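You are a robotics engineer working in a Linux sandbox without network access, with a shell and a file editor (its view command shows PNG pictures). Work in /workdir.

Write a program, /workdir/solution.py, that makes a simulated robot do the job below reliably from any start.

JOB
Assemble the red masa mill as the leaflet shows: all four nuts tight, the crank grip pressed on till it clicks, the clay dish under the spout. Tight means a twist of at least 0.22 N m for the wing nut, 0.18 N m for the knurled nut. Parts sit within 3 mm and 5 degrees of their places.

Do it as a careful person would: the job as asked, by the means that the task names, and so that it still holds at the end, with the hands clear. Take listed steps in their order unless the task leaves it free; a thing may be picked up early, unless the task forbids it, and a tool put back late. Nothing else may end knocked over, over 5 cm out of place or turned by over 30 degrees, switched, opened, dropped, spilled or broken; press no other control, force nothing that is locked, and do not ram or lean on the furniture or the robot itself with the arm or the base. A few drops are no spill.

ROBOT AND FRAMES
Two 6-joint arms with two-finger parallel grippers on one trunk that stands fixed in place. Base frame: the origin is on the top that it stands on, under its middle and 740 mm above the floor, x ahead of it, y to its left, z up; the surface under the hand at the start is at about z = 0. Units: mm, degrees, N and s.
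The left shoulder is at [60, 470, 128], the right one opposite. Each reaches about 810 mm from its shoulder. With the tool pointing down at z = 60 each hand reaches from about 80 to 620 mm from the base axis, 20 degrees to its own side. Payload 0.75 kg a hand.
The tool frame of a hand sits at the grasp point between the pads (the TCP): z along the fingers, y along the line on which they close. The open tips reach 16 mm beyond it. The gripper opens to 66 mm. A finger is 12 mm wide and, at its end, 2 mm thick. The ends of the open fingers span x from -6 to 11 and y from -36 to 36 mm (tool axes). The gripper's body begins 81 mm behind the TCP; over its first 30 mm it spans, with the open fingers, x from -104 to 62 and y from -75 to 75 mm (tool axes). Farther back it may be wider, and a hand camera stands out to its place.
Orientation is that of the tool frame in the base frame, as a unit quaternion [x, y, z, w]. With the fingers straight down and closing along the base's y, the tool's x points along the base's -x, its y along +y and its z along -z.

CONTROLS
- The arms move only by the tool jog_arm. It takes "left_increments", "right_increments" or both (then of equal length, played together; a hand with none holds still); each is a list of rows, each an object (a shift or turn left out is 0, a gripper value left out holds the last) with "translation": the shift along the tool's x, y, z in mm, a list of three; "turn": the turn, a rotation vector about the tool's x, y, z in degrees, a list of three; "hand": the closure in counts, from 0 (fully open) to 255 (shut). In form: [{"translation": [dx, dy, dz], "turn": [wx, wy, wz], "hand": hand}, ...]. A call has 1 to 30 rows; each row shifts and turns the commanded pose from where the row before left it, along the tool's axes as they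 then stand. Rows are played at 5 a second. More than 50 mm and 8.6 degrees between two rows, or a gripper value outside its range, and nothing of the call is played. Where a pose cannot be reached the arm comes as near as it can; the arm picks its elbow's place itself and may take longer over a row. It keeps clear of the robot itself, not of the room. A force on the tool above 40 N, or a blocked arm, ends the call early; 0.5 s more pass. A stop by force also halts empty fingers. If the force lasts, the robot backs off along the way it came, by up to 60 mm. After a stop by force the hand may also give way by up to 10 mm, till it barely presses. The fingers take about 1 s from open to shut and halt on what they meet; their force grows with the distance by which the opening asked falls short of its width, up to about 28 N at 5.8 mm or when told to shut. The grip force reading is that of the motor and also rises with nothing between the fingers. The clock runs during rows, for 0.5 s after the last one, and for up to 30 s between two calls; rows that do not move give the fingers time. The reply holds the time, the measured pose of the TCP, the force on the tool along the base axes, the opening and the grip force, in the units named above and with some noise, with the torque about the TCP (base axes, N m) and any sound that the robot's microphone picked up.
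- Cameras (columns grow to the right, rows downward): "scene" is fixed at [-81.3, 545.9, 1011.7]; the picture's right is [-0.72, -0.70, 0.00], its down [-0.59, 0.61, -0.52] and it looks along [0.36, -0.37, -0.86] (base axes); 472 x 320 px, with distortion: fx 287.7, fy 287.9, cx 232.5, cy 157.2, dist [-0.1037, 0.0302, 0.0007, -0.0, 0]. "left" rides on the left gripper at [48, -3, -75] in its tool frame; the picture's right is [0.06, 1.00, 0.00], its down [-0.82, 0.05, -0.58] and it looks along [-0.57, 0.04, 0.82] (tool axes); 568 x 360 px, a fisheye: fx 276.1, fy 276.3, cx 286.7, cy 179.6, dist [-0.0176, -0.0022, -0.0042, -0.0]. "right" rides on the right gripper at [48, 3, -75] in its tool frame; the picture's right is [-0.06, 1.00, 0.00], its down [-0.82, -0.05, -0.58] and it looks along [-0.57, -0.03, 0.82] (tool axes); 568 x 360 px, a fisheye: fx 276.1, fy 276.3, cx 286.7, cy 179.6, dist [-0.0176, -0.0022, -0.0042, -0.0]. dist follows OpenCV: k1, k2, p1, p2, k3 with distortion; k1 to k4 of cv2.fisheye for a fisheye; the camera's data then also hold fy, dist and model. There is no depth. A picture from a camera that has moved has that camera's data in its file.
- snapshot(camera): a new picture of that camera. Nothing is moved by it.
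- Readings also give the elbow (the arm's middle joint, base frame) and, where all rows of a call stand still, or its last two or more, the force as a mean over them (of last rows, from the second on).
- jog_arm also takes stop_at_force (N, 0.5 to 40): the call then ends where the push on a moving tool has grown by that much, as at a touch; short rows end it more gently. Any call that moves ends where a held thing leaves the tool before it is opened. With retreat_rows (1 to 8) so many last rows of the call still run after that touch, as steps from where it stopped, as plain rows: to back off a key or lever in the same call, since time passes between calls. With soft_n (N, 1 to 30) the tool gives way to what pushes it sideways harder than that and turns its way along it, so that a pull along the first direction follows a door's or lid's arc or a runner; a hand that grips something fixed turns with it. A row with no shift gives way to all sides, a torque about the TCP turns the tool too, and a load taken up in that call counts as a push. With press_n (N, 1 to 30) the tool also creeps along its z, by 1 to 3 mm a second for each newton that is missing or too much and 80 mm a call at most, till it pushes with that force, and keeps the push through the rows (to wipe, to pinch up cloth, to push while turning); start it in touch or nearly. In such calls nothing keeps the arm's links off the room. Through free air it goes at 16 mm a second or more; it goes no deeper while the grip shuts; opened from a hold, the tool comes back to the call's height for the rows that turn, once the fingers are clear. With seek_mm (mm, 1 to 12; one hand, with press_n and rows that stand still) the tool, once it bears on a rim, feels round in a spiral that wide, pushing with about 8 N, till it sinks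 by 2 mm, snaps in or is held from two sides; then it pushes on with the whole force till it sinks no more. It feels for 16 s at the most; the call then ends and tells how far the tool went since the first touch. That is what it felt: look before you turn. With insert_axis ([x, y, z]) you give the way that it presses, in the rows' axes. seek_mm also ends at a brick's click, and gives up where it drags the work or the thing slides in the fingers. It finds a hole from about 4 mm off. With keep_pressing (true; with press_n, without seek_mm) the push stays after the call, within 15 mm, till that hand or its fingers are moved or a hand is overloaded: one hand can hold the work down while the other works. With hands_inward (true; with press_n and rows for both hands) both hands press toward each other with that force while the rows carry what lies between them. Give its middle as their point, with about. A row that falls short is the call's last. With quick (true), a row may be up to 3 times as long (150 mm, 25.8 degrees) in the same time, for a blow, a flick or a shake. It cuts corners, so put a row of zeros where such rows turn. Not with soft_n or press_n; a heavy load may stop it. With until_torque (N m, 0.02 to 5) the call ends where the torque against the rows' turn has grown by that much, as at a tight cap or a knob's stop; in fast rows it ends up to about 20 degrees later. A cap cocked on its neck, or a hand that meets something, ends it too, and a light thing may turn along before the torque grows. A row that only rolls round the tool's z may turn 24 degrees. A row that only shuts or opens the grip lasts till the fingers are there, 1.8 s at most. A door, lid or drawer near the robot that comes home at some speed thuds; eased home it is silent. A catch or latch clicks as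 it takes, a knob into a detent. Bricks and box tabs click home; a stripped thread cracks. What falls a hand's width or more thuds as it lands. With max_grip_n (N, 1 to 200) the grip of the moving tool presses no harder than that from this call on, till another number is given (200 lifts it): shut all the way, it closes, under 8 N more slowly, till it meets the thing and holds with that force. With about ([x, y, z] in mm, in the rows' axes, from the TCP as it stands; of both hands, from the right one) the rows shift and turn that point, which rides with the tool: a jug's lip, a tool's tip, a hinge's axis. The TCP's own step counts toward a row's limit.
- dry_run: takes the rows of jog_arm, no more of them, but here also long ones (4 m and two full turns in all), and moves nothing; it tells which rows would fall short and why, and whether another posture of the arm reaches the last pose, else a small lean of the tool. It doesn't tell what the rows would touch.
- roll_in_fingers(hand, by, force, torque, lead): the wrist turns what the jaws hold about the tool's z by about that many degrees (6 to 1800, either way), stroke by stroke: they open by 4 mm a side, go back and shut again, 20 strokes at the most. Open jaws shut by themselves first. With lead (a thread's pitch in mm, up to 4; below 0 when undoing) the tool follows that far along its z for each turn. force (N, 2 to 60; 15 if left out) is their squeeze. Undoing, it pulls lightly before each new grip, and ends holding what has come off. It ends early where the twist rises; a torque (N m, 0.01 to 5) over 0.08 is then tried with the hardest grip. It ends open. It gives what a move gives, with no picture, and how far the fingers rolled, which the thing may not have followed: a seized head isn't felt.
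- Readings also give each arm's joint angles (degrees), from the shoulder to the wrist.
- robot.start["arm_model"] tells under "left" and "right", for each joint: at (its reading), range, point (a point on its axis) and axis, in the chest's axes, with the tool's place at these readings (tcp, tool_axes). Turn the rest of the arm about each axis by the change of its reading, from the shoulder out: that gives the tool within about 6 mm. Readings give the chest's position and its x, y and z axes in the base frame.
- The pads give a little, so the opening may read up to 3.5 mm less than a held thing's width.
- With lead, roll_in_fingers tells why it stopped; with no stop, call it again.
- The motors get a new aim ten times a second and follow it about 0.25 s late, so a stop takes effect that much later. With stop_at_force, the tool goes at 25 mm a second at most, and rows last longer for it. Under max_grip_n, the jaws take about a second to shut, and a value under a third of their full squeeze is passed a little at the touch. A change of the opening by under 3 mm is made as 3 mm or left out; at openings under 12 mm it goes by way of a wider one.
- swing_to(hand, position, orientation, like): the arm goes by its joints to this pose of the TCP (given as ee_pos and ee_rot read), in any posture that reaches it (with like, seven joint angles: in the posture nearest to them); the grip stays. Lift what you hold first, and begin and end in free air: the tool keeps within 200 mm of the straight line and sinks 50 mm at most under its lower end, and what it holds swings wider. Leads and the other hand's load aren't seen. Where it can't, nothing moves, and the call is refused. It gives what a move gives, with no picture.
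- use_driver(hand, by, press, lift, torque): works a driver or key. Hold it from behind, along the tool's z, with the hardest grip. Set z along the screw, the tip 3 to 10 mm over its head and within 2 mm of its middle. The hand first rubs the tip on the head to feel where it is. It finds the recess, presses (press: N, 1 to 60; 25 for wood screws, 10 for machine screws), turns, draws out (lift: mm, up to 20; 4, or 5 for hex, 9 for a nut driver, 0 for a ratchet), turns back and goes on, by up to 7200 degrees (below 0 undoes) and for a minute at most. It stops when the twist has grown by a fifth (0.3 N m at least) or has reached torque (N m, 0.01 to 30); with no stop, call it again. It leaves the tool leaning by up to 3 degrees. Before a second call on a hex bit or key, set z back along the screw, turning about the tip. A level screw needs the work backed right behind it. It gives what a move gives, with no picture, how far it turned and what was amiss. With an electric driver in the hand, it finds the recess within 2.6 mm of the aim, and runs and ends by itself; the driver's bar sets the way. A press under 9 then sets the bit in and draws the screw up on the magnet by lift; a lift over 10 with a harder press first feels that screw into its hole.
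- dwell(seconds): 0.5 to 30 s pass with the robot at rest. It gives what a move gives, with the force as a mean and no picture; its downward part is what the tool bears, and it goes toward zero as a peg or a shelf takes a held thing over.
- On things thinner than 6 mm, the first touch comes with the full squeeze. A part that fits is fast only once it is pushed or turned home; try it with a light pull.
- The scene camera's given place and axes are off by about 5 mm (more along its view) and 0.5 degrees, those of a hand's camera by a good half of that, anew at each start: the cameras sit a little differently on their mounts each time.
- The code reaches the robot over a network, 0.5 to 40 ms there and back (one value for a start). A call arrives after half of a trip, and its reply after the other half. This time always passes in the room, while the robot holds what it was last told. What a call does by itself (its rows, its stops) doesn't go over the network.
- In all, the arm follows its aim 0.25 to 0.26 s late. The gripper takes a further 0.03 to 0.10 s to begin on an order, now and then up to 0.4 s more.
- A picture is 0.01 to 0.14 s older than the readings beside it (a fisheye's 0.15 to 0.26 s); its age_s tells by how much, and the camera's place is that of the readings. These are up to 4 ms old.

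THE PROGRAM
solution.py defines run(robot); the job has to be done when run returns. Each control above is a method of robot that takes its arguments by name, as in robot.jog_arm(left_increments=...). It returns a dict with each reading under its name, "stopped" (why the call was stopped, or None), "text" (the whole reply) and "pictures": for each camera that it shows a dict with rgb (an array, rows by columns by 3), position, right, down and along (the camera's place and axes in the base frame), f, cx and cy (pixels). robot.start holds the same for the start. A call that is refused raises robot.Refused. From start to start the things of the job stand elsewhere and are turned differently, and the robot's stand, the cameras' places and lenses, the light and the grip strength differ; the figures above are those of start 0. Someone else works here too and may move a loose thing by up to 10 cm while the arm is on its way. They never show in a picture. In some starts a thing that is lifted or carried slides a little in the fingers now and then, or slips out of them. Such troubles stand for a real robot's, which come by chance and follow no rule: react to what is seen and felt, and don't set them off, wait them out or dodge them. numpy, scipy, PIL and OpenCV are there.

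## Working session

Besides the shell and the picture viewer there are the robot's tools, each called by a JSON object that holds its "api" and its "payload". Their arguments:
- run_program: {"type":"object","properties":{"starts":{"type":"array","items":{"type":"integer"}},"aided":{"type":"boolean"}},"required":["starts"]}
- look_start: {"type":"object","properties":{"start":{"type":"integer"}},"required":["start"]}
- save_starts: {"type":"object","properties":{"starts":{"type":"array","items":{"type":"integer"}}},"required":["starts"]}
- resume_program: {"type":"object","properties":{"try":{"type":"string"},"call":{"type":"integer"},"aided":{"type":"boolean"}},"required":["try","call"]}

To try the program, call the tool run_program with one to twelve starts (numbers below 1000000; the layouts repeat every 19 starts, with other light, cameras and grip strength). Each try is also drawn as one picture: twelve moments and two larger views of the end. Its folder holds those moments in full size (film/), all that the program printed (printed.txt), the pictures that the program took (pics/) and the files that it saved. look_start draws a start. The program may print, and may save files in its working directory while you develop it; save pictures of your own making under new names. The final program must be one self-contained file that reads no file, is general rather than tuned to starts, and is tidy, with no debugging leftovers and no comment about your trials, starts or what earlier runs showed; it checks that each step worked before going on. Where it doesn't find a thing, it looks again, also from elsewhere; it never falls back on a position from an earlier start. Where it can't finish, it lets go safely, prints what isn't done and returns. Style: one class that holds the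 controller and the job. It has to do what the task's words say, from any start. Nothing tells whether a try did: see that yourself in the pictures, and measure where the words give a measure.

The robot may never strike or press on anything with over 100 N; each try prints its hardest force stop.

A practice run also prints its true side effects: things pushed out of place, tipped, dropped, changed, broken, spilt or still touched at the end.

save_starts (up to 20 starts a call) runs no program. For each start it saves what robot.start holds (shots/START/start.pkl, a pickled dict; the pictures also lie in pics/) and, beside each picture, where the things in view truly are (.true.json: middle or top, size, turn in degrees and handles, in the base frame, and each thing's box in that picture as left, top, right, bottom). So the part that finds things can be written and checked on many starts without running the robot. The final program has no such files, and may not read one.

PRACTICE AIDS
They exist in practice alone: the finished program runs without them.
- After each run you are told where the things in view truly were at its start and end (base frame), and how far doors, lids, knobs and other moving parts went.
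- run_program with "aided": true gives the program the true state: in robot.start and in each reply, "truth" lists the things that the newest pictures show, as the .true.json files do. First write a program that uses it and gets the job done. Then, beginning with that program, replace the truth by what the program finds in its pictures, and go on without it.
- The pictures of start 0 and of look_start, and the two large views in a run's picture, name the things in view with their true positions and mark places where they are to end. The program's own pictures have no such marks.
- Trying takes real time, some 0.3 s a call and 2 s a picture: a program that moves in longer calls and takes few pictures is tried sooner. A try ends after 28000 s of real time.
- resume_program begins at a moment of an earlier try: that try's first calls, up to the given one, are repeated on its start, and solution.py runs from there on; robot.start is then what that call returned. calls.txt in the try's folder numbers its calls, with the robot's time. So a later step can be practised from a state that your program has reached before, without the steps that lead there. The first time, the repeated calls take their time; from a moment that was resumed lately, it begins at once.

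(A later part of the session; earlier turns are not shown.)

View /workdir/v/a.png

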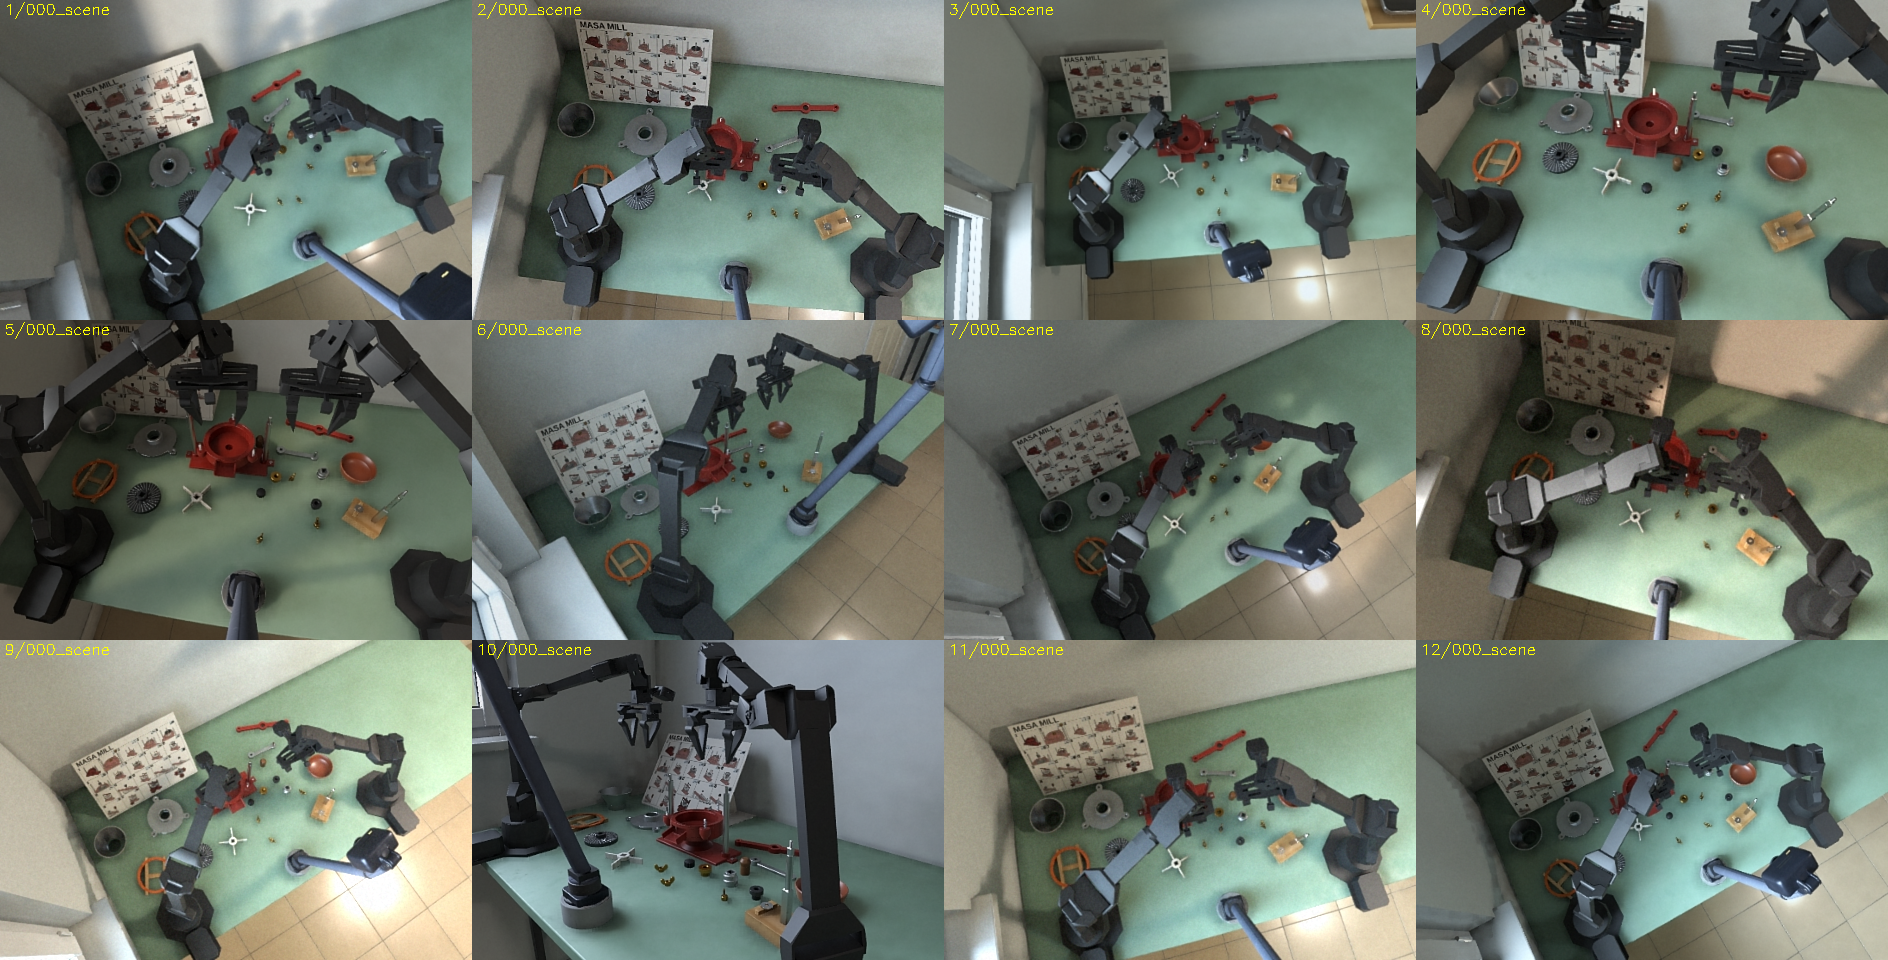

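View /workdir/v/b.png

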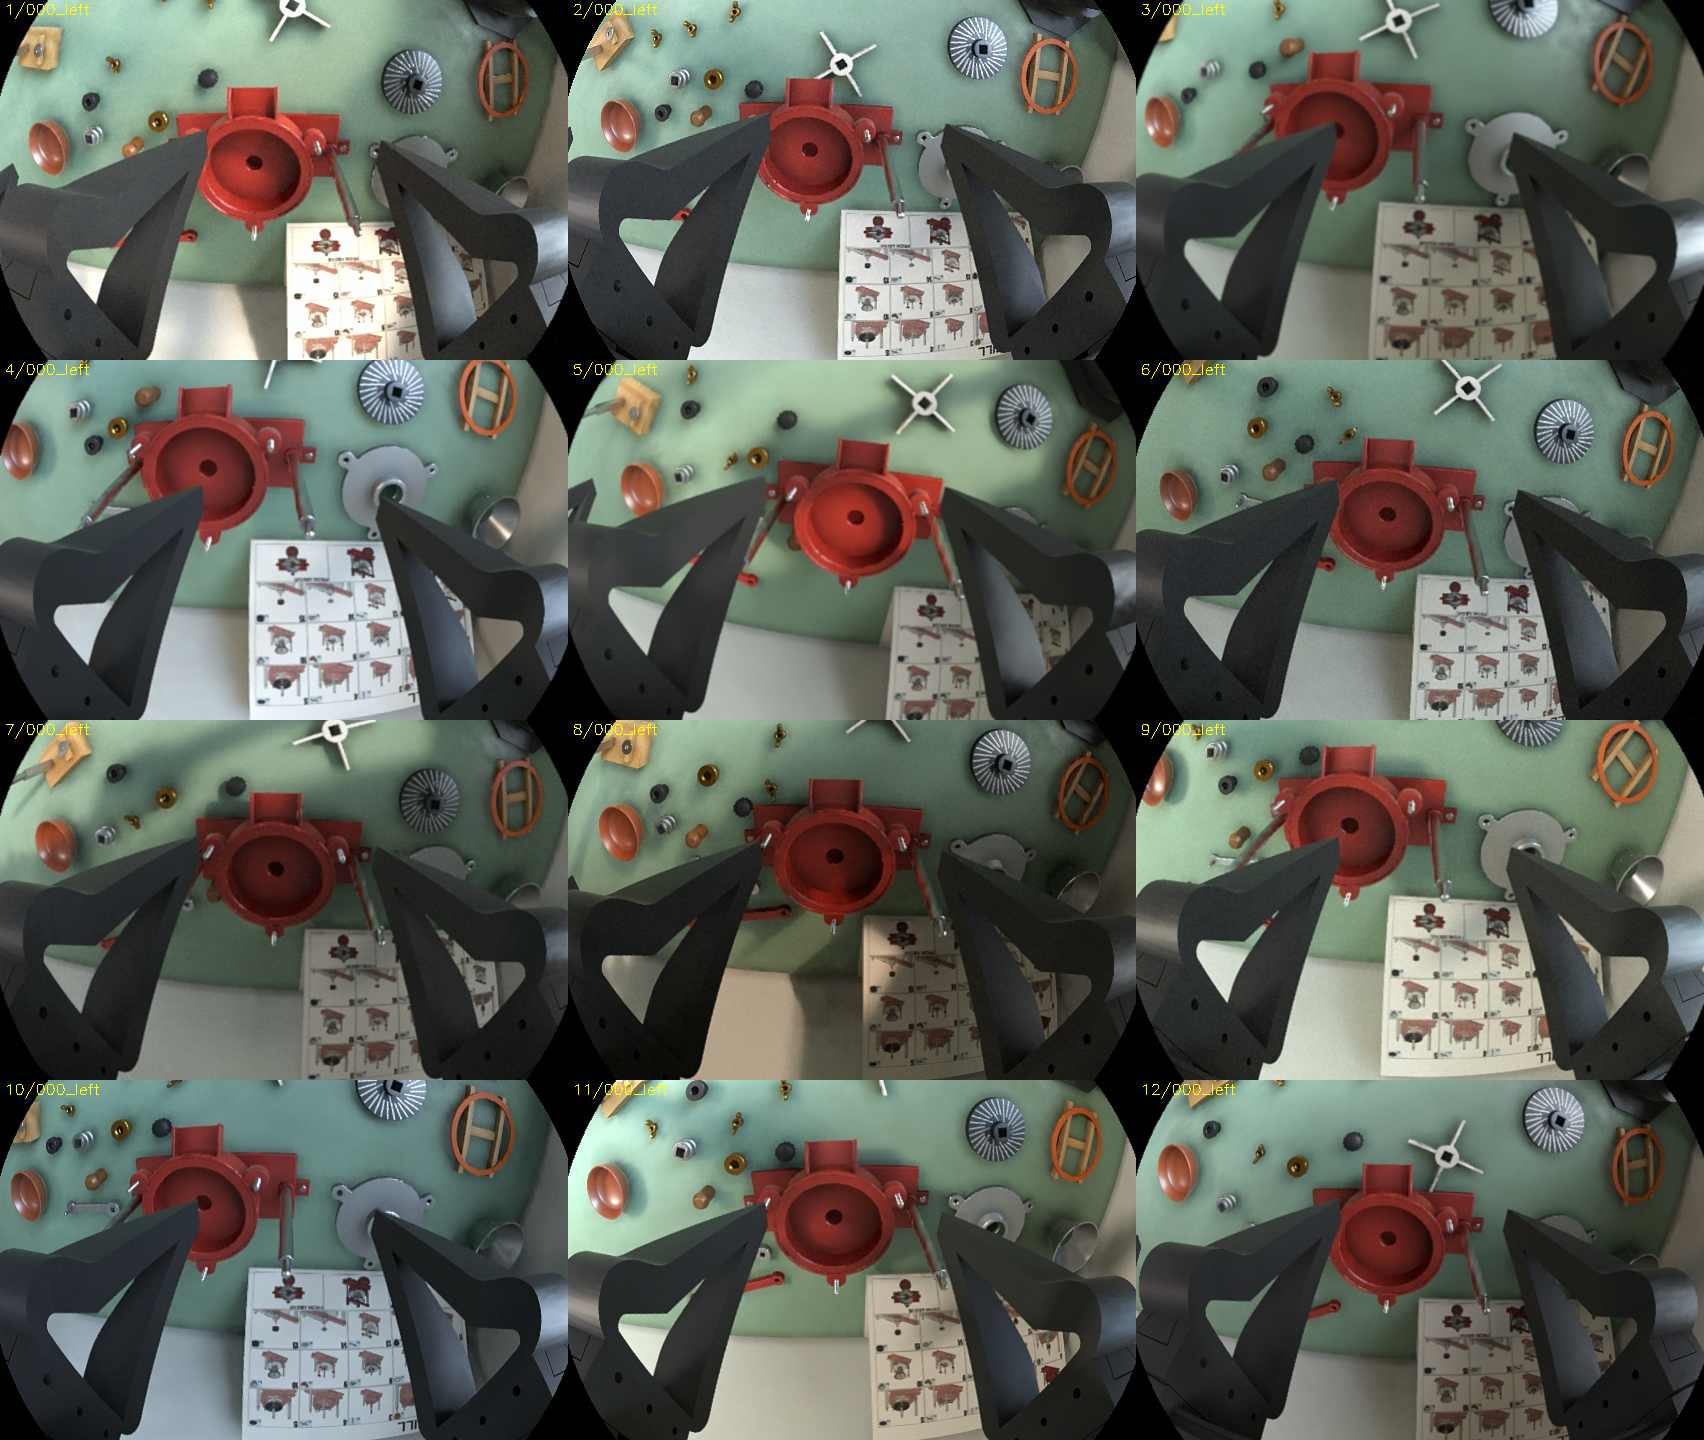

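```bash
cd /workdir; cat > tools/geo.py <<'E'
import numpy as np, cv2, json
from scipy.spatial.transform import Rotation as Rot
def load(path):
    d=json.load(open(path.replace('.png','.json')))
    for k in ('position','right','down','along','dist'): d[k]=np.array(d[k],float)
    d['rgb']=cv2.imread(path)[:,:,::-1].copy()
    return d
def project(c,P):
    P=np.atleast_2d(np.array(P,float))-c['position']
    x,y,z=P@c['right'],P@c['down'],P@c['along']
    k=c['dist']
    if c['model']=='fisheye':
        r=np.hypot(x,y)+1e-12; t=np.arctan2(r,z); td=t*(1+k[0]*t**2+k[1]*t**4+k[2]*t**6+k[3]*t**8)
        return np.c_[c['cx']+c['f']*td*x/r, c['cy']+c['fy']*td*y/r]
    a,b=x/z,y/z; r2=a*a+b*b; g=1+k[0]*r2+k[1]*r2**2+k[4]*r2**3
    return np.c_[c['cx']+c['f']*(a*g+2*k[2]*a*b+k[3]*(r2+2*a*a)), c['cy']+c['fy']*(b*g+k[2]*(r2+2*b*b)+2*k[3]*a*b)]
def rays(c,uv):
    uv=np.atleast_2d(np.array(uv,float)); a=(uv[:,0]-c['cx'])/c['f']; b=(uv[:,1]-c['cy'])/c['fy']; k=c['dist']
    if c['model']=='fisheye':
        td=np.hypot(a,b)+1e-12; t=td.copy()
        for _ in range(12): t=td/(1+k[0]*t**2+k[1]*t**4+k[2]*t**6+k[3]*t**8)
        d=np.c_[np.sin(t)*a/td,np.sin(t)*b/td,np.cos(t)]
    else:
        x,y=a.copy(),b.copy()
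        for _ in range(20):
            r2=x*x+y*y; g=1+k[0]*r2+k[1]*r2**2+k[4]*r2**3
            x=(a-2*k[2]*x*y-k[3]*(r2+2*x*x))/g; y=(b-k[2]*(r2+2*y*y)-2*k[3]*x*y)/g
        d=np.c_[x,y,np.ones_like(x)]; d/=np.linalg.norm(d,axis=1)[:,None]
    return d@np.array([c['right'],c['down'],c['along']])
def hit(c,uv,z):
    d=rays(c,uv); return c['position']+d*((z-c['position'][2])/d[:,2])[:,None]
def tri(obs):
    A=np.zeros((3,3)); b=np.zeros(3)
    for c,uv in obs:
        d=rays(c,uv)[0]; M=np.eye(3)-np.outer(d,d); A+=M; b+=M@c['position']
    return np.linalg.solve(A,b)
E
python3 - <<'E'
import sys; sys.path.insert(0,'/workdir/tools')
from geo import *
s=load('/workdir/shots/0/pics/000_scene.png'); l=load('/workdir/shots/0/pics/000_left.png'); r=load('/workdir/shots/0/pics/000_right.png')
print('leaflet bottom',hit(s,[[333/3,580/3],[576/3,390/3]],0))
print(hit(l,[[724/2.5,520/2.5],[1085/2.5,503/2.5]],0))
for z in (150,200,250): print(hit(s,[[177/3,397/3],[472/3,202/3]],z))
print('hole',tri([(l,[636/2.5,372/2.5]),(r,[1068/2.5,340/2.5])]))
print('post L',tri([(l,[903/2.5,535/2.5]),(r,[1330/2.5,435/2.5]),(s,[608/3,400/3])]))
print('stud L',tri([(l,[796/2.5,338/2.5]),(r,[1235/2.5,305/2.5])]))
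print('stud back',tri([(l,[643/2.5,558/2.5]),(s,[628/3,353/3])]))
print('table edge',hit(r,[[700/2.5,695/2.5]],0))
E
```

```text
leaflet bottom [[ 5.70382182e+02  5.52210894e+02 -1.13686838e-13]
 [ 5.68627594e+02  1.28811073e+02  0.00000000e+00]]
[[545.11870305 143.42670546   0.        ]
 [520.90021239 434.5818871    0.        ]]
[[838.81711006 554.0470176  150.        ]
 [842.03730704  68.35189844 150.        ]]
[[785.42746691 553.57428825 200.        ]
 [788.46081249  96.06154806 200.        ]]
[[732.03782376 553.1015589  250.        ]
 [734.88431795 123.77119768 250.        ]]
hole [388.38861611  85.9782004   60.91441861]
post L [389.10869914 196.6362115  187.57827574]
stud L [340.42015406 159.31680784 112.14702236]
stud back [487.33751421  89.88607044 110.3745242 ]
table edge [[ 773.1389492  -151.53472847    0.        ]]
```

```bash
cd /workdir; cat > solution.py <<'E'
import numpy as np, os, sys, time, pickle
from scipy.spatial.transform import Rotation as Rot
DOWN=np.diag([-1.,1,-1])
def run(robot):
    print(os.getcwd(), os.listdir('.'), os.path.exists('/workdir/tools'), [a for a in dir(robot) if not a.startswith('__')])
    print(robot.start.get('truth'))
    st={'r':robot.start}
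    def pose(h):
        r=st['r']; return np.array(r[h+'_ee_pos']), Rot.from_quat(r[h+'_ee_rot']).as_matrix()
    cmd={h:pose(h) for h in ('left','right')}
    def go(h,p,R):
        p0,R0=cmd[h]; p=np.array(p,float)
        rv=Rot.from_matrix(R0.T@R).as_rotvec(degrees=True)
        n=int(max(1,np.ceil(np.linalg.norm(p-p0)/30),np.ceil(np.linalg.norm(rv)/8)))
        rows=[]; Rc=R0
        for i in range(n):
            rows.append({'translation':list(Rc.T@(p-p0)/n),'turn':list(rv/n)})
            Rc=Rc@Rot.from_rotvec(rv/n,degrees=True).as_matrix()
        r=robot.jog_arm(**{h+'_increments':rows}); st['r']=r
        cmd[h]=(p,R)
        pm,Rm=pose(h)
        print(h,p,'err',(pm-p).round(1),Rot.from_matrix(Rm@R.T).as_rotvec(degrees=True).round(2),r['stopped'],r[h+'_force'],r['time_s'],list(r['pictures']))
        return r
    r=go('left',[300,340,300],DOWN)
    print(r['text']); print(r.keys())
    Rt=Rot.from_euler('y',-45,degrees=True).as_matrix()@DOWN
    print(Rt)
    go('left',[450,340,250],Rt)
    r=robot.snapshot(camera='left'); print(r['text'], r.keys())
    for (x,z) in ((590,215),(555,160),(520,105)):
        ys=(460,380,300,220) if z!=160 else (220,300,380,460)
        for y in ys:
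            go('left',[x,y,z],Rt)
            r=robot.snapshot(camera='left')
    go('left',[300,340,300],Rt)
E
```

```text
(no output)
```

{"api": "run_program", "payload": {"starts": [0], "aided": true}}

```text
start 0: the program ran to its end; ended at 20 s after 28 calls; force stops 0; side effects: none; picture: runs/003_start0/film.png
truly, at the start (base frame, mm): bronze bush middle [363.0, -46.0, 11.0], turned -81.0 degrees; mill spindle middle [154.0, -258.0, 98.0], turned -68.0 degrees; masa wiper middle [254.0, 137.0, 9.0], turned -43.0 degrees; grinding plate middle [271.0, 311.0, 12.0], turned -93.0 degrees; corn hopper middle [427.0, 535.0, 35.0], turned -90.0 degrees; feed worm middle [292.0, -143.0, 17.0], turned -89.0 degrees; ring gasket middle [257.0, 480.0, 16.0], turned -107.0 degrees; upper plate middle [451.0, 351.0, 15.0], turned -90.0 degrees; bearing bridge middle [521.0, -194.0, 7.0], turned -88.0 degrees; nylon bush middle [342.0, -146.0, 12.0], turned -78.0 degrees; mill crank middle [421.0, -164.0, 15.0], turned -86.0 degrees; crank washer middle [135.0, -212.0, 39.0], turned -68.0 degrees; clay dish middle [340.0, -328.0, 19.0], turned -102.0 degrees; wing nut middle [246.0, -22.0, 10.0], turned 20.0 degrees; wing nut middle [177.0, 5.0, 10.0], turned -16.0 degrees; wing nut middle [203.0, -124.0, 10.0], turned 19.0 degrees
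truly, at the end (base frame, mm): bronze bush middle [363.0, -46.0, 11.0], turned -81.0 degrees; mill spindle middle [154.0, -258.0, 98.0], turned -68.0 degrees; masa wiper middle [254.0, 137.0, 9.0], turned -43.0 degrees; grinding plate middle [271.0, 311.0, 12.0], turned -93.0 degrees; corn hopper middle [427.0, 535.0, 35.0], turned -90.0 degrees; feed worm middle [292.0, -143.0, 17.0], turned -89.0 degrees; ring gasket middle [257.0, 480.0, 16.0], turned -107.0 degrees; upper plate middle [451.0, 351.0, 15.0], turned -90.0 degrees; bearing bridge middle [521.0, -194.0, 7.0], turned -88.0 degrees; nylon bush middle [342.0, -146.0, 12.0], turned -78.0 degrees; mill crank middle [421.0, -164.0, 15.0], turned -86.0 degrees; crank washer middle [135.0, -212.0, 39.0], turned -68.0 degrees; clay dish middle [340.0, -328.0, 19.0], turned -102.0 degrees; wing nut middle [246.0, -22.0, 10.0], turned 20.0 degrees; wing nut middle [177.0, 5.0, 10.0], turned -16.0 degrees; wing nut middle [203.0, -124.0, 10.0], turned 19.0 degrees
4]
left_elbow: [46.0, 477.1, 433.1]
right_ee_pos: [271.8, -101.4, 305.3]
right_ee_rot: [0.0, 1.0, -0.004, -0.003]
right_force: [0.1, 0.1, -1.8]
right_wrist_torque: [-0.01, -0.06, -0.01]
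right_width: 65.9
right_grasp_force: 0.0
right_joint angles: [60.1, 17.6, 0.0, 51.0, 0.1, 111.9, 60.0]
right_elbow: [134.0, -342.1, 396.0]
left joints allow a turn about the tool's z of: [200.0, -140.0]
chest position: [0.0, -0.2, 128.0]
chest axes: [[1.0, 0.0, 0.0], [0.0, 1.0, 0.0], [0.0, 0.0, 1.0]]
dict_keys(['stopped', 'text', 'time_s', 'left_ee_pos', 'left_ee_rot', 'left_force', 'left_wrist_torque', 'left_width', 'left_grasp_force', 'left_joint angles', 'left_elbow', 'right_ee_pos', 'right_ee_rot', 'right_force', 'right_wrist_torque', 'right_width', 'right_grasp_force', 'right_joint angles', 'right_elbow', "left joints allow a turn about the tool's z of", 'chest position', 'chest axes', 'truth', 'pictures'])
[[-0.70710678  0.          0.70710678]
 [ 0.          1.          0.        ]
 [-0.70710678  0.         -0.70710678]]
left [450. 340. 250.] err [-2.6  0.2  5. ] [-1.07 -0.18  0.18] None [0.4, -0.8, 0.8] 4.1 []
taken dict_keys(['stopped', 'text', 'taken', 'truth', 'pictures'])
left [590. 460. 215.] err [-5.4 -1.4 -3.8] [-0.78  0.84 -0.2 ] None [-3.5, -0.2, -0.1] 6.0 []
left [590. 380. 215.] err [-2.6  2.1 -1.4] [-0.87  0.48  0.01] None [-3.7, 1.7, -1.9] 7.2 []
left [590. 300. 215.] err [-2.9  2.   0. ] [-0.83  0.44 -0.1 ] None [-3.5, 2.0, -0.5] 8.3 []
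left [590. 220. 215.] err [-1.5  3.8  0.6] [-0.68  0.48 -0.16] None [-4.2, 2.7, -1.9] 9.5 []
left [555. 220. 160.] err [  2.    0.3 -14.2] [0.42 1.93 0.18] None [4.2, -2.9, 0.0] 10.7 []
left [555. 300. 160.] err [ -0.2  -2.5 -12.1] [0.11 1.67 0.04] None [4.3, -1.5, -0.4] 11.8 []
left [555. 380. 160.] err [  0.4  -0.9 -13.7] [-0.26  1.82  0.02] None [4.4, -1.1, 0.9] 13.0 []
left [555. 460. 160.] err [  0.5  -1.9 -14. ] [-0.64  1.93 -0.26] None [3.4, 0.5, -0.2] 14.1 []
left [520. 460. 105.] err [  0.6   0.3 -10.7] [-0.87  1.93  0.01] None [3.6, 0.7, -0.1] 15.3 []
left [520. 380. 105.] err [-2.2  0.7 -0.9] [-0.87  0.33  0.01] None [-2.2, 0.0, -0.3] 16.6 []
left [520. 300. 105.] err [-3.4  2.2  0.9] [-0.83  0.44 -0.1 ] None [-2.1, 1.2, -0.5] 17.8 []
left [520. 220. 105.] err [-2.1  1.6  2.2] [-0.38  0.23 -0.28] None [-2.6, 2.4, -0.1] 18.9 []
left [300. 340. 300.] err [ 201.3 -107.7 -183.3] [0.06 0.84 0.15] stopped in row 3 (left hand): the arm was blocked; the commanded pose is now the measured one [-2.3, 2.2, 0.8] 20.1 []
```

```bash
cd /workdir; ls -R runs/003_start0; cat runs/003_start0/calls.txt | cut -c1-200; head -c 5000 runs/003_start0/printed.txt
```

```text
runs/003_start0:
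calls.txt
film
film.png
pics
printed.txt
solution.py

runs/003_start0/film:
00_0s.png
01_0s.png
02_6s.png
03_6s.png
04_6s.png
05_12s.png
06_12s.png
07_18s.png
08_18s.png
09_18s.png
10_20s.png
11_20s.png

runs/003_start0/pics:
000_left.json
000_left.png
000_right.json
000_right.png
000_scene.json
000_scene.png
003_left.json
003_left.png
006_left.json
006_left.png
008_left.json
008_left.png
010_left.json
010_left.png
012_left.json
012_left.png
014_left.json
014_left.png
017_left.json
017_left.png
019_left.json
019_left.png
021_left.json
021_left.png
023_left.json
023_left.png
025_left.json
025_left.png
028_left.json
028_left.png
030_left.json
030_left.png
1 2.1 s jog_arm
2 4.1 s jog_arm
3 4.1 s snapshot
4 6.0 s jog_arm
5 6.1 s snapshot
6 7.2 s jog_arm
7 7.2 s snapshot
8 8.3 s jog_arm
9 8.4 s snapshot
10 9.5 s jog_arm
11 9.5 s snapshot
12 10.7 s jog_arm
13 10.7 s snapshot
14 11.8 s jog_arm
15 11.8 s snapshot
16 13.0 s jog_arm
17 13.0 s snapshot
18 14.1 s jog_arm
19 14.1 s snapshot
20 15.3 s jog_arm
21 15.3 s snapshot
22 16.6 s jog_arm
23 16.7 s snapshot
24 17.8 s jog_arm
25 17.8 s snapshot
26 18.9 s jog_arm
27 19.0 s snapshot
28 20.1 s jog_arm
/workdir/runs/003_start0 ['.link', 'solution.py', 'printed.txt', 'pics'] True ['Refused', '_answer', '_n', 'start']
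[{'name': 'bronze bush', 'centre': [363.0, -46.0, 11.0], 'size': [32.0, 30.0, 22.0], 'yaw': -81.0, 'tilt': 0, 'foot_top_z': [0.0, 22.0]}, {'name': 'mill spindle', 'centre': [154.0, -258.0, 98.0], 'size': [14.0, 14.0, 182.0], 'yaw': -68.0, 'tilt': 0, 'foot_top_z': [7.0, 189.0]}, {'name': 'masa wiper', 'centre': [254.0, 137.0, 9.0], 'size': [112.0, 112.0, 18.0], 'yaw': -43.0, 'tilt': 0, 'foot_top_z': [0.0, 18.0]}, {'name': 'grinding plate', 'centre': [271.0, 311.0, 12.0], 'size': [100.0, 100.0, 24.0], 'yaw': -93.0, 'tilt': 0, 'foot_top_z': [0.0, 24.0]}, {'name': 'corn hopper', 'centre': [427.0, 535.0, 35.0], 'size': [125.0, 125.0, 70.0], 'yaw': -90.0, 'tilt': 0, 'foot_top_z': [0.0, 70.0]}, {'name': 'feed worm', 'centre': [292.0, -143.0, 17.0], 'size': [34.0, 34.0, 34.0], 'yaw': -89.0, 'tilt': 0, 'foot_top_z': [0.0, 34.0]}, {'name': 'ring gasket', 'centre': [257.0, 480.0, 16.0], 'size': [139.0, 139.0, 4.0], 'yaw': -107.0, 'tilt': 0, 'foot_top_z': [14.0, 18.0]}, {'name': 'upper plate', 'centre': [451.0, 351.0, 15.0], 'size': [174.0, 173.0, 30.0], 'yaw': -90.0, 'tilt': 0, 'foot_top_z': [0.0, 30.0]}, {'name': 'bearing bridge', 'centre': [521.0, -194.0, 7.0], 'size': [240.0, 36.0, 14.0], 'yaw': -88.0, 'tilt': 0, 'foot_top_z': [0.0, 14.0]}, {'name': 'nylon bush', 'centre': [342.0, -146.0, 12.0], 'size': [30.0, 29.0, 24.0], 'yaw': -78.0, 'tilt': 0, 'foot_top_z': [0.0, 24.0]}, {'name': 'mill crank', 'centre': [421.0, -164.0, 15.0], 'size': [137.0, 28.0, 30.0], 'yaw': -86.0, 'tilt': 0, 'foot_top_z': [0.0, 30.0]}, {'name': 'crank washer', 'centre': [135.0, -212.0, 39.0], 'size': [24.0, 24.0, 3.0], 'yaw': -68.0, 'tilt': 0, 'foot_top_z': [37.0, 40.0]}, {'name': 'clay dish', 'centre': [340.0, -328.0, 19.0], 'size': [110.0, 107.0, 39.0], 'yaw': -102.0, 'tilt': 0, 'foot_top_z': [0.0, 39.0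]}, {'name': 'wing nut', 'centre': [246.0, -22.0, 10.0], 'size': [34.0, 14.0, 19.0], 'yaw': 20.0, 'tilt': 0, 'foot_top_z': [0.0, 19.0]}, {'name': 'wing nut', 'centre': [177.0, 5.0, 10.0], 'size': [34.0, 14.0, 19.0], 'yaw': -16.0, 'tilt': 0, 'foot_top_z': [0.0, 19.0]}, {'name': 'wing nut', 'centre': [203.0, -124.0, 10.0], 'size': [34.0, 14.0, 19.0], 'yaw': 19.0, 'tilt': 0, 'foot_top_z': [0.0, 19.0]}]
left [300. 340. 300.] err [ 1.5 -1.1 -1.9] [0.11 0.8  0.11] None [2.4, -2.3, 2.4] 2.1 []
time_s: 2.1
left_ee_pos: [301.5, 338.9, 298.1]
left_ee_rot: [-0.001, 1.0, 0.001, -0.007]
left_force: [2.4, -2.3, 2.4]
left_wrist_torque: [0.02, 0.02, 0.0]
left_width: 65.9
left_grasp_force: 0.1
left_joint angles: [28.3, -14.1, 0.0, 91.8, 0.3, 103.1, 28.4]
left_elbow: [46.0, 477.1, 433.1]
right_ee_pos: [271.8, -101.4, 305.3]
right_ee_rot: [0.0, 1.0, -0.004, -0.003]
right_force: [0.1, 0.1, -1.8]
right_wrist_torque: [-0.01, -0.06, -0.01]
right_width: 65.9
right_grasp_force: 0.0
right_joint angles: [60.1, 17.6, 0.0, 51.0, 0.1, 111.9, 60.0]
right_elbow: [134.0, -342.1, 396.0]
left joints allow a turn about the tool's z of: [200.0, -140.0]
chest position: [0.0, -0.2, 128.0]
chest axes: [[1.0, 0.0, 0.0], [0.0, 1.0, 0.0], [0.0, 0.0, 1.0]]
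dict_keys(['stopped', 'text', 'time_s', 'left_ee_pos', 'left_ee_rot', 'left_force', 'left_wrist_torque', 'left_width', 'left_grasp_force', 'left_joint angles', 'left_elbow', 'right_ee_pos', 'right_ee_rot', 'right_force', 'right_wrist_torque', 'right_width', 'right_grasp_force', 'right_joint angles', 'right_elbow', "left joints allow a turn about the tool's z of", 'chest position', 'chest axes', 'truth', 'pictures'])
[[-0.70710678  0.          0.70710678]
 [ 0.          1.          0.        ]
 [-0.70710678  0.         -0.70710678]]
left [450. 340. 250.] err [-2.6  0.2  5. ] [-1.07 -0.18  0.18] None [0.4, -0.8, 0.8] 4.1 []
taken dict_keys(['stopped', 'text', 'taken', 'truth', 'pictures'])
left [590. 460. 215.] err [-5.4 -1.4 -3.8] [-0.78  0.84 -0.2 ] None [-3.5, -0.2, -0.1] 6.0 []
left [590. 380. 215.] err [-2.6  2.1 -1.4] [-0.87  0.48  0.01] None [-3.7, 1.7, -1.9] 7.2 []
left [590. 300. 215.] err [-2.9  2.   0. ] [-0.83  0.44 -0.1 ] None [-3.5, 2.0, -0.5] 8.3 []
left [590. 220. 215.] err [-1.5  3.8  0.6] [-0.68  0.48 -0.16] None [-4.2, 2.7, -1.9] 9.5 []
left [555. 220. 160.] err [  2.    0.3 -14.2] [0.42 1.93 0.18] None [4.2, -2.9, 0.0] 10.7 []
left [555. 300. 160.] err [ -0.2  -2.5 -12.1] [0.11 1.67 0.04] None [4.3, -1.5, -0.4] 11.8 []
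left [555. 380. 160.] err [  0.4  -0.9 -13.7] [-0.26  1.82  0.02] None [4.4, -1.1, 0.9] 13.0 []
left [555. 460. 160.] err [  0.5  -1.9 -14. ] [-0.64  1.93 -0.26] None [3.4, 0.5, -0.2] 14.1 []
left [520. 460. 105.] err [  0.6   0.3 -10.7] [-0.87  1.93  0.01] None [3.6, 0.7, -0.1] 15.3 []
left [520. 380. 105.] err [-2.2  0.7 -0.9] [-0.87  0.33  0.01] None [-2.2, 0.0, -0.3] 16.6 []
left [520. 300. 105.] err [-3.4  2.2  0.9] [-0.83  0.44 -0.1 ] None [-2.1, 1.2, -0.5] 17.8 []
left [520. 220. 105.] err [-2.1  1.6  2.2] [-0.38  0.23 -0.28] None [-2.6, 2.4, -0.1] 18.9 []
left [300. 340. 300.] 
```

View /workdir/runs/003_start0/film.png

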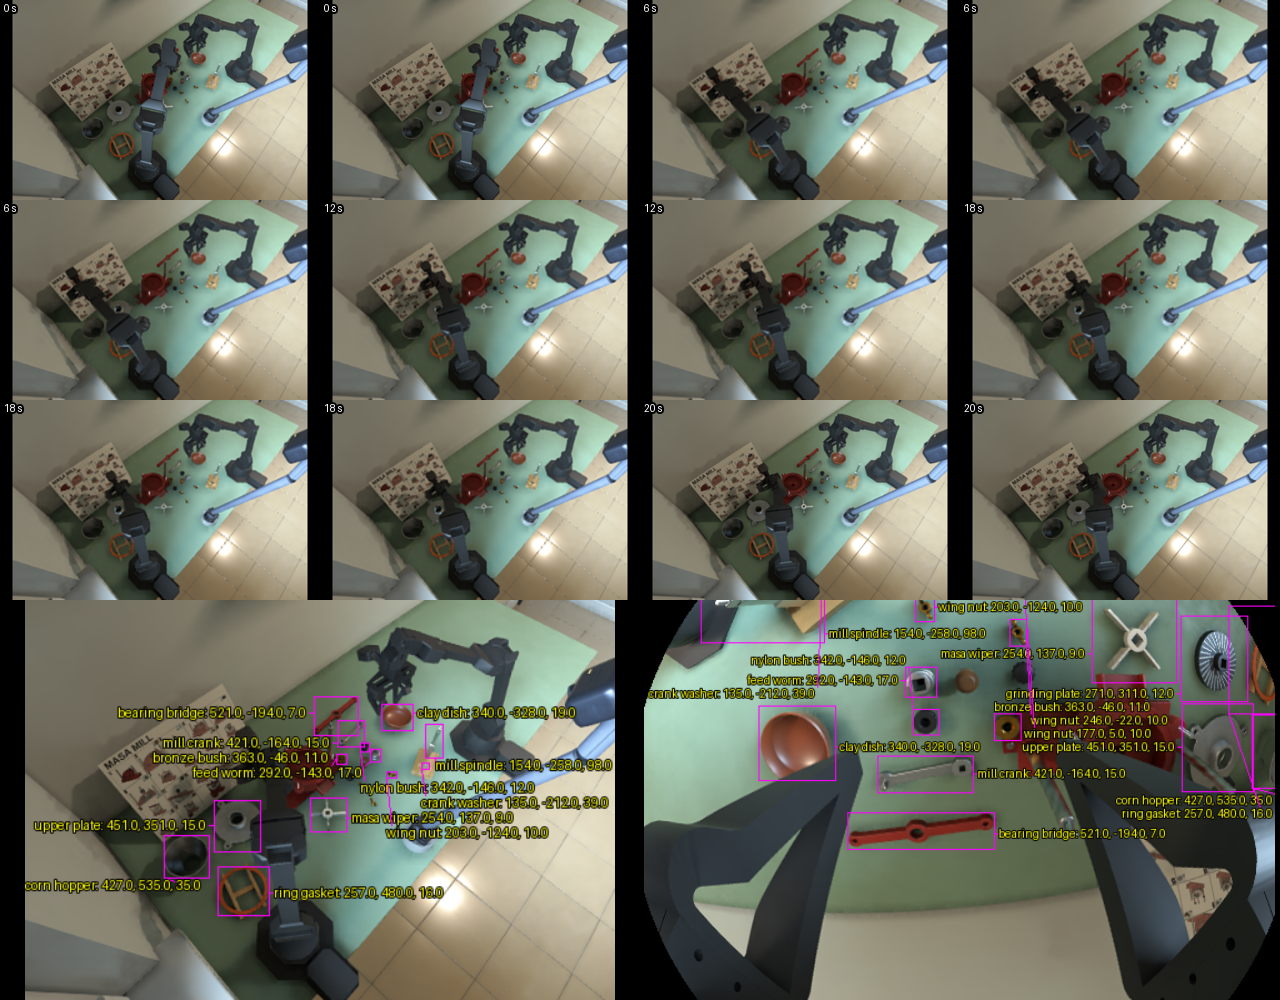

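```bash
cd /workdir; python3 - <<'E'
import cv2,glob,numpy as np
fs=sorted(glob.glob('runs/003_start0/pics/0*_left.png'))[1:]
ims=[cv2.imread(f)[::-1,::-1] for f in fs]
while len(ims)%3: ims.append(ims[0]*0)
cv2.imwrite('v/a.png',np.vstack([np.hstack(ims[i:i+3]) for i in range(0,len(ims),3)]))
E
```

```text
(no output)
```

View /workdir/v/a.png

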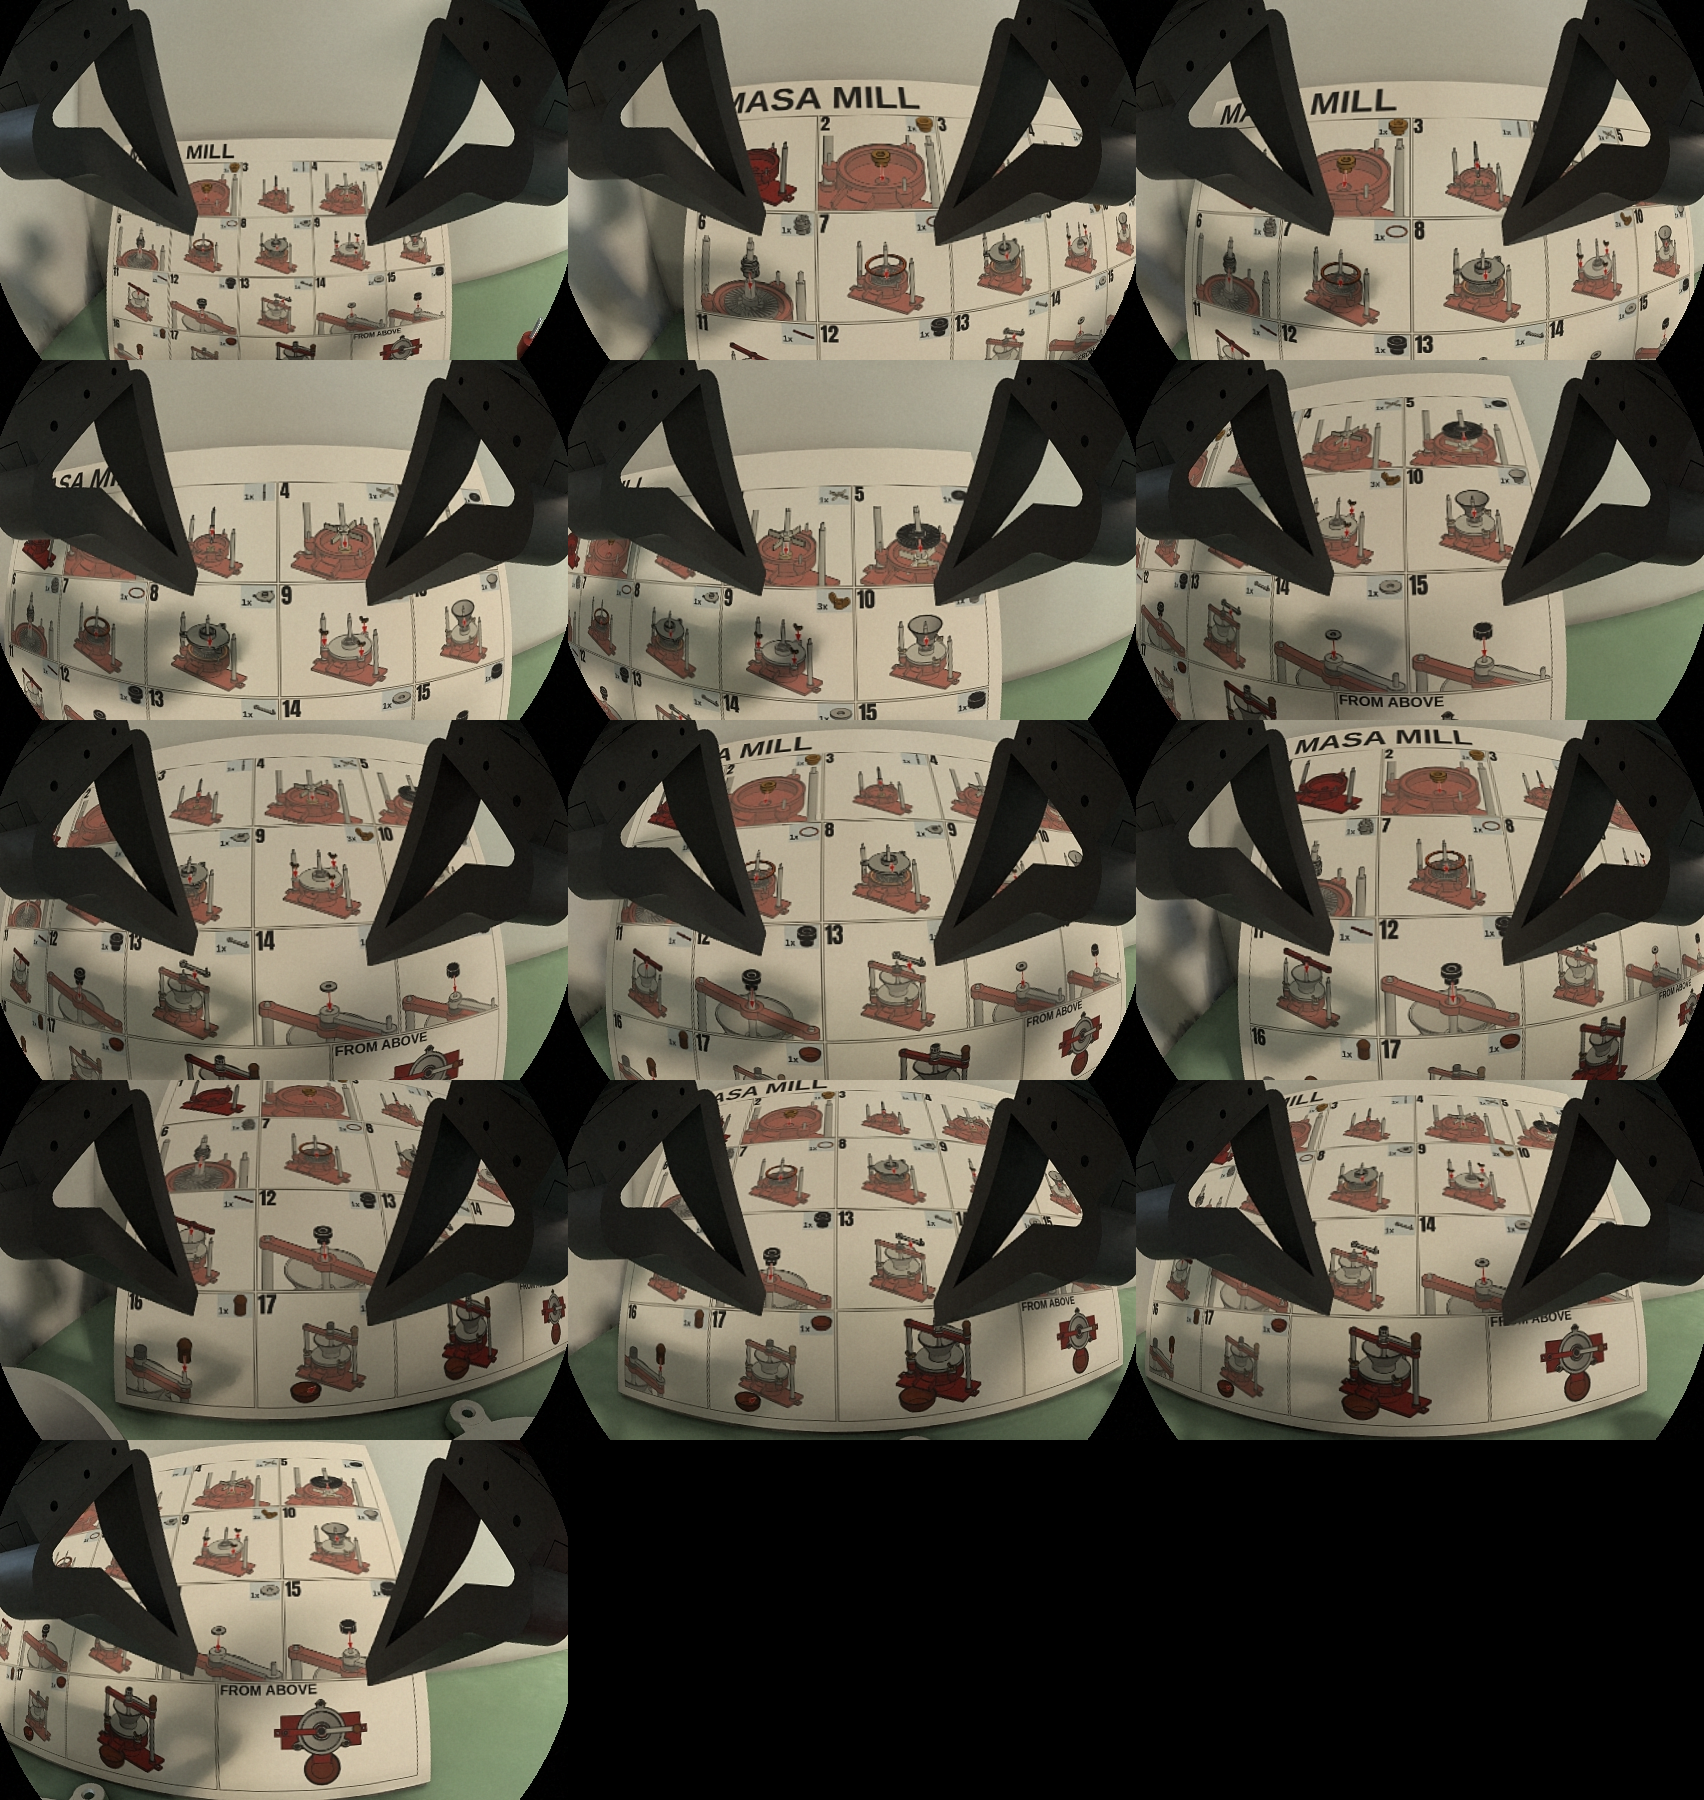

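```bash
cd /workdir; python3 - <<'E'
import cv2,glob,numpy as np
fs=sorted(glob.glob('runs/003_start0/pics/0*_left.png'))[1:]
ims=[cv2.imread(f)[::-1,::-1] for f in fs]
def c(i,x,y,w=150,h=120):
    x-=568*(i%3); y-=360*(i//3)
    im=ims[i][y:y+h,x:x+w]; return cv2.resize(cv2.convertScaleAbs(im,alpha=1.4),(600,480),interpolation=cv2.INTER_CUBIC)
t=[c(1,810,105),c(3,150,475),c(3,270,475),c(4,850,475),c(1,690,205),c(1,815,210),c(3,140,580),c(3,275,580),c(4,850,585)]
cv2.imwrite('v/a.png',np.vstack([np.hstack(t[i:i+3]) for i in range(0,9,3)]))
t=[c(8,1240,925),c(8,1378,920),c(7,830,925),c(6,250,930),c(5,1405,575),c(9,110,1290),c(10,700,1305),c(11,1330,1305),c(12,245,1675)]
cv2.imwrite('v/b.png',np.vstack([np.hstack(t[i:i+3]) for i in range(0,9,3)]))
E
```

```text
(no output)
```

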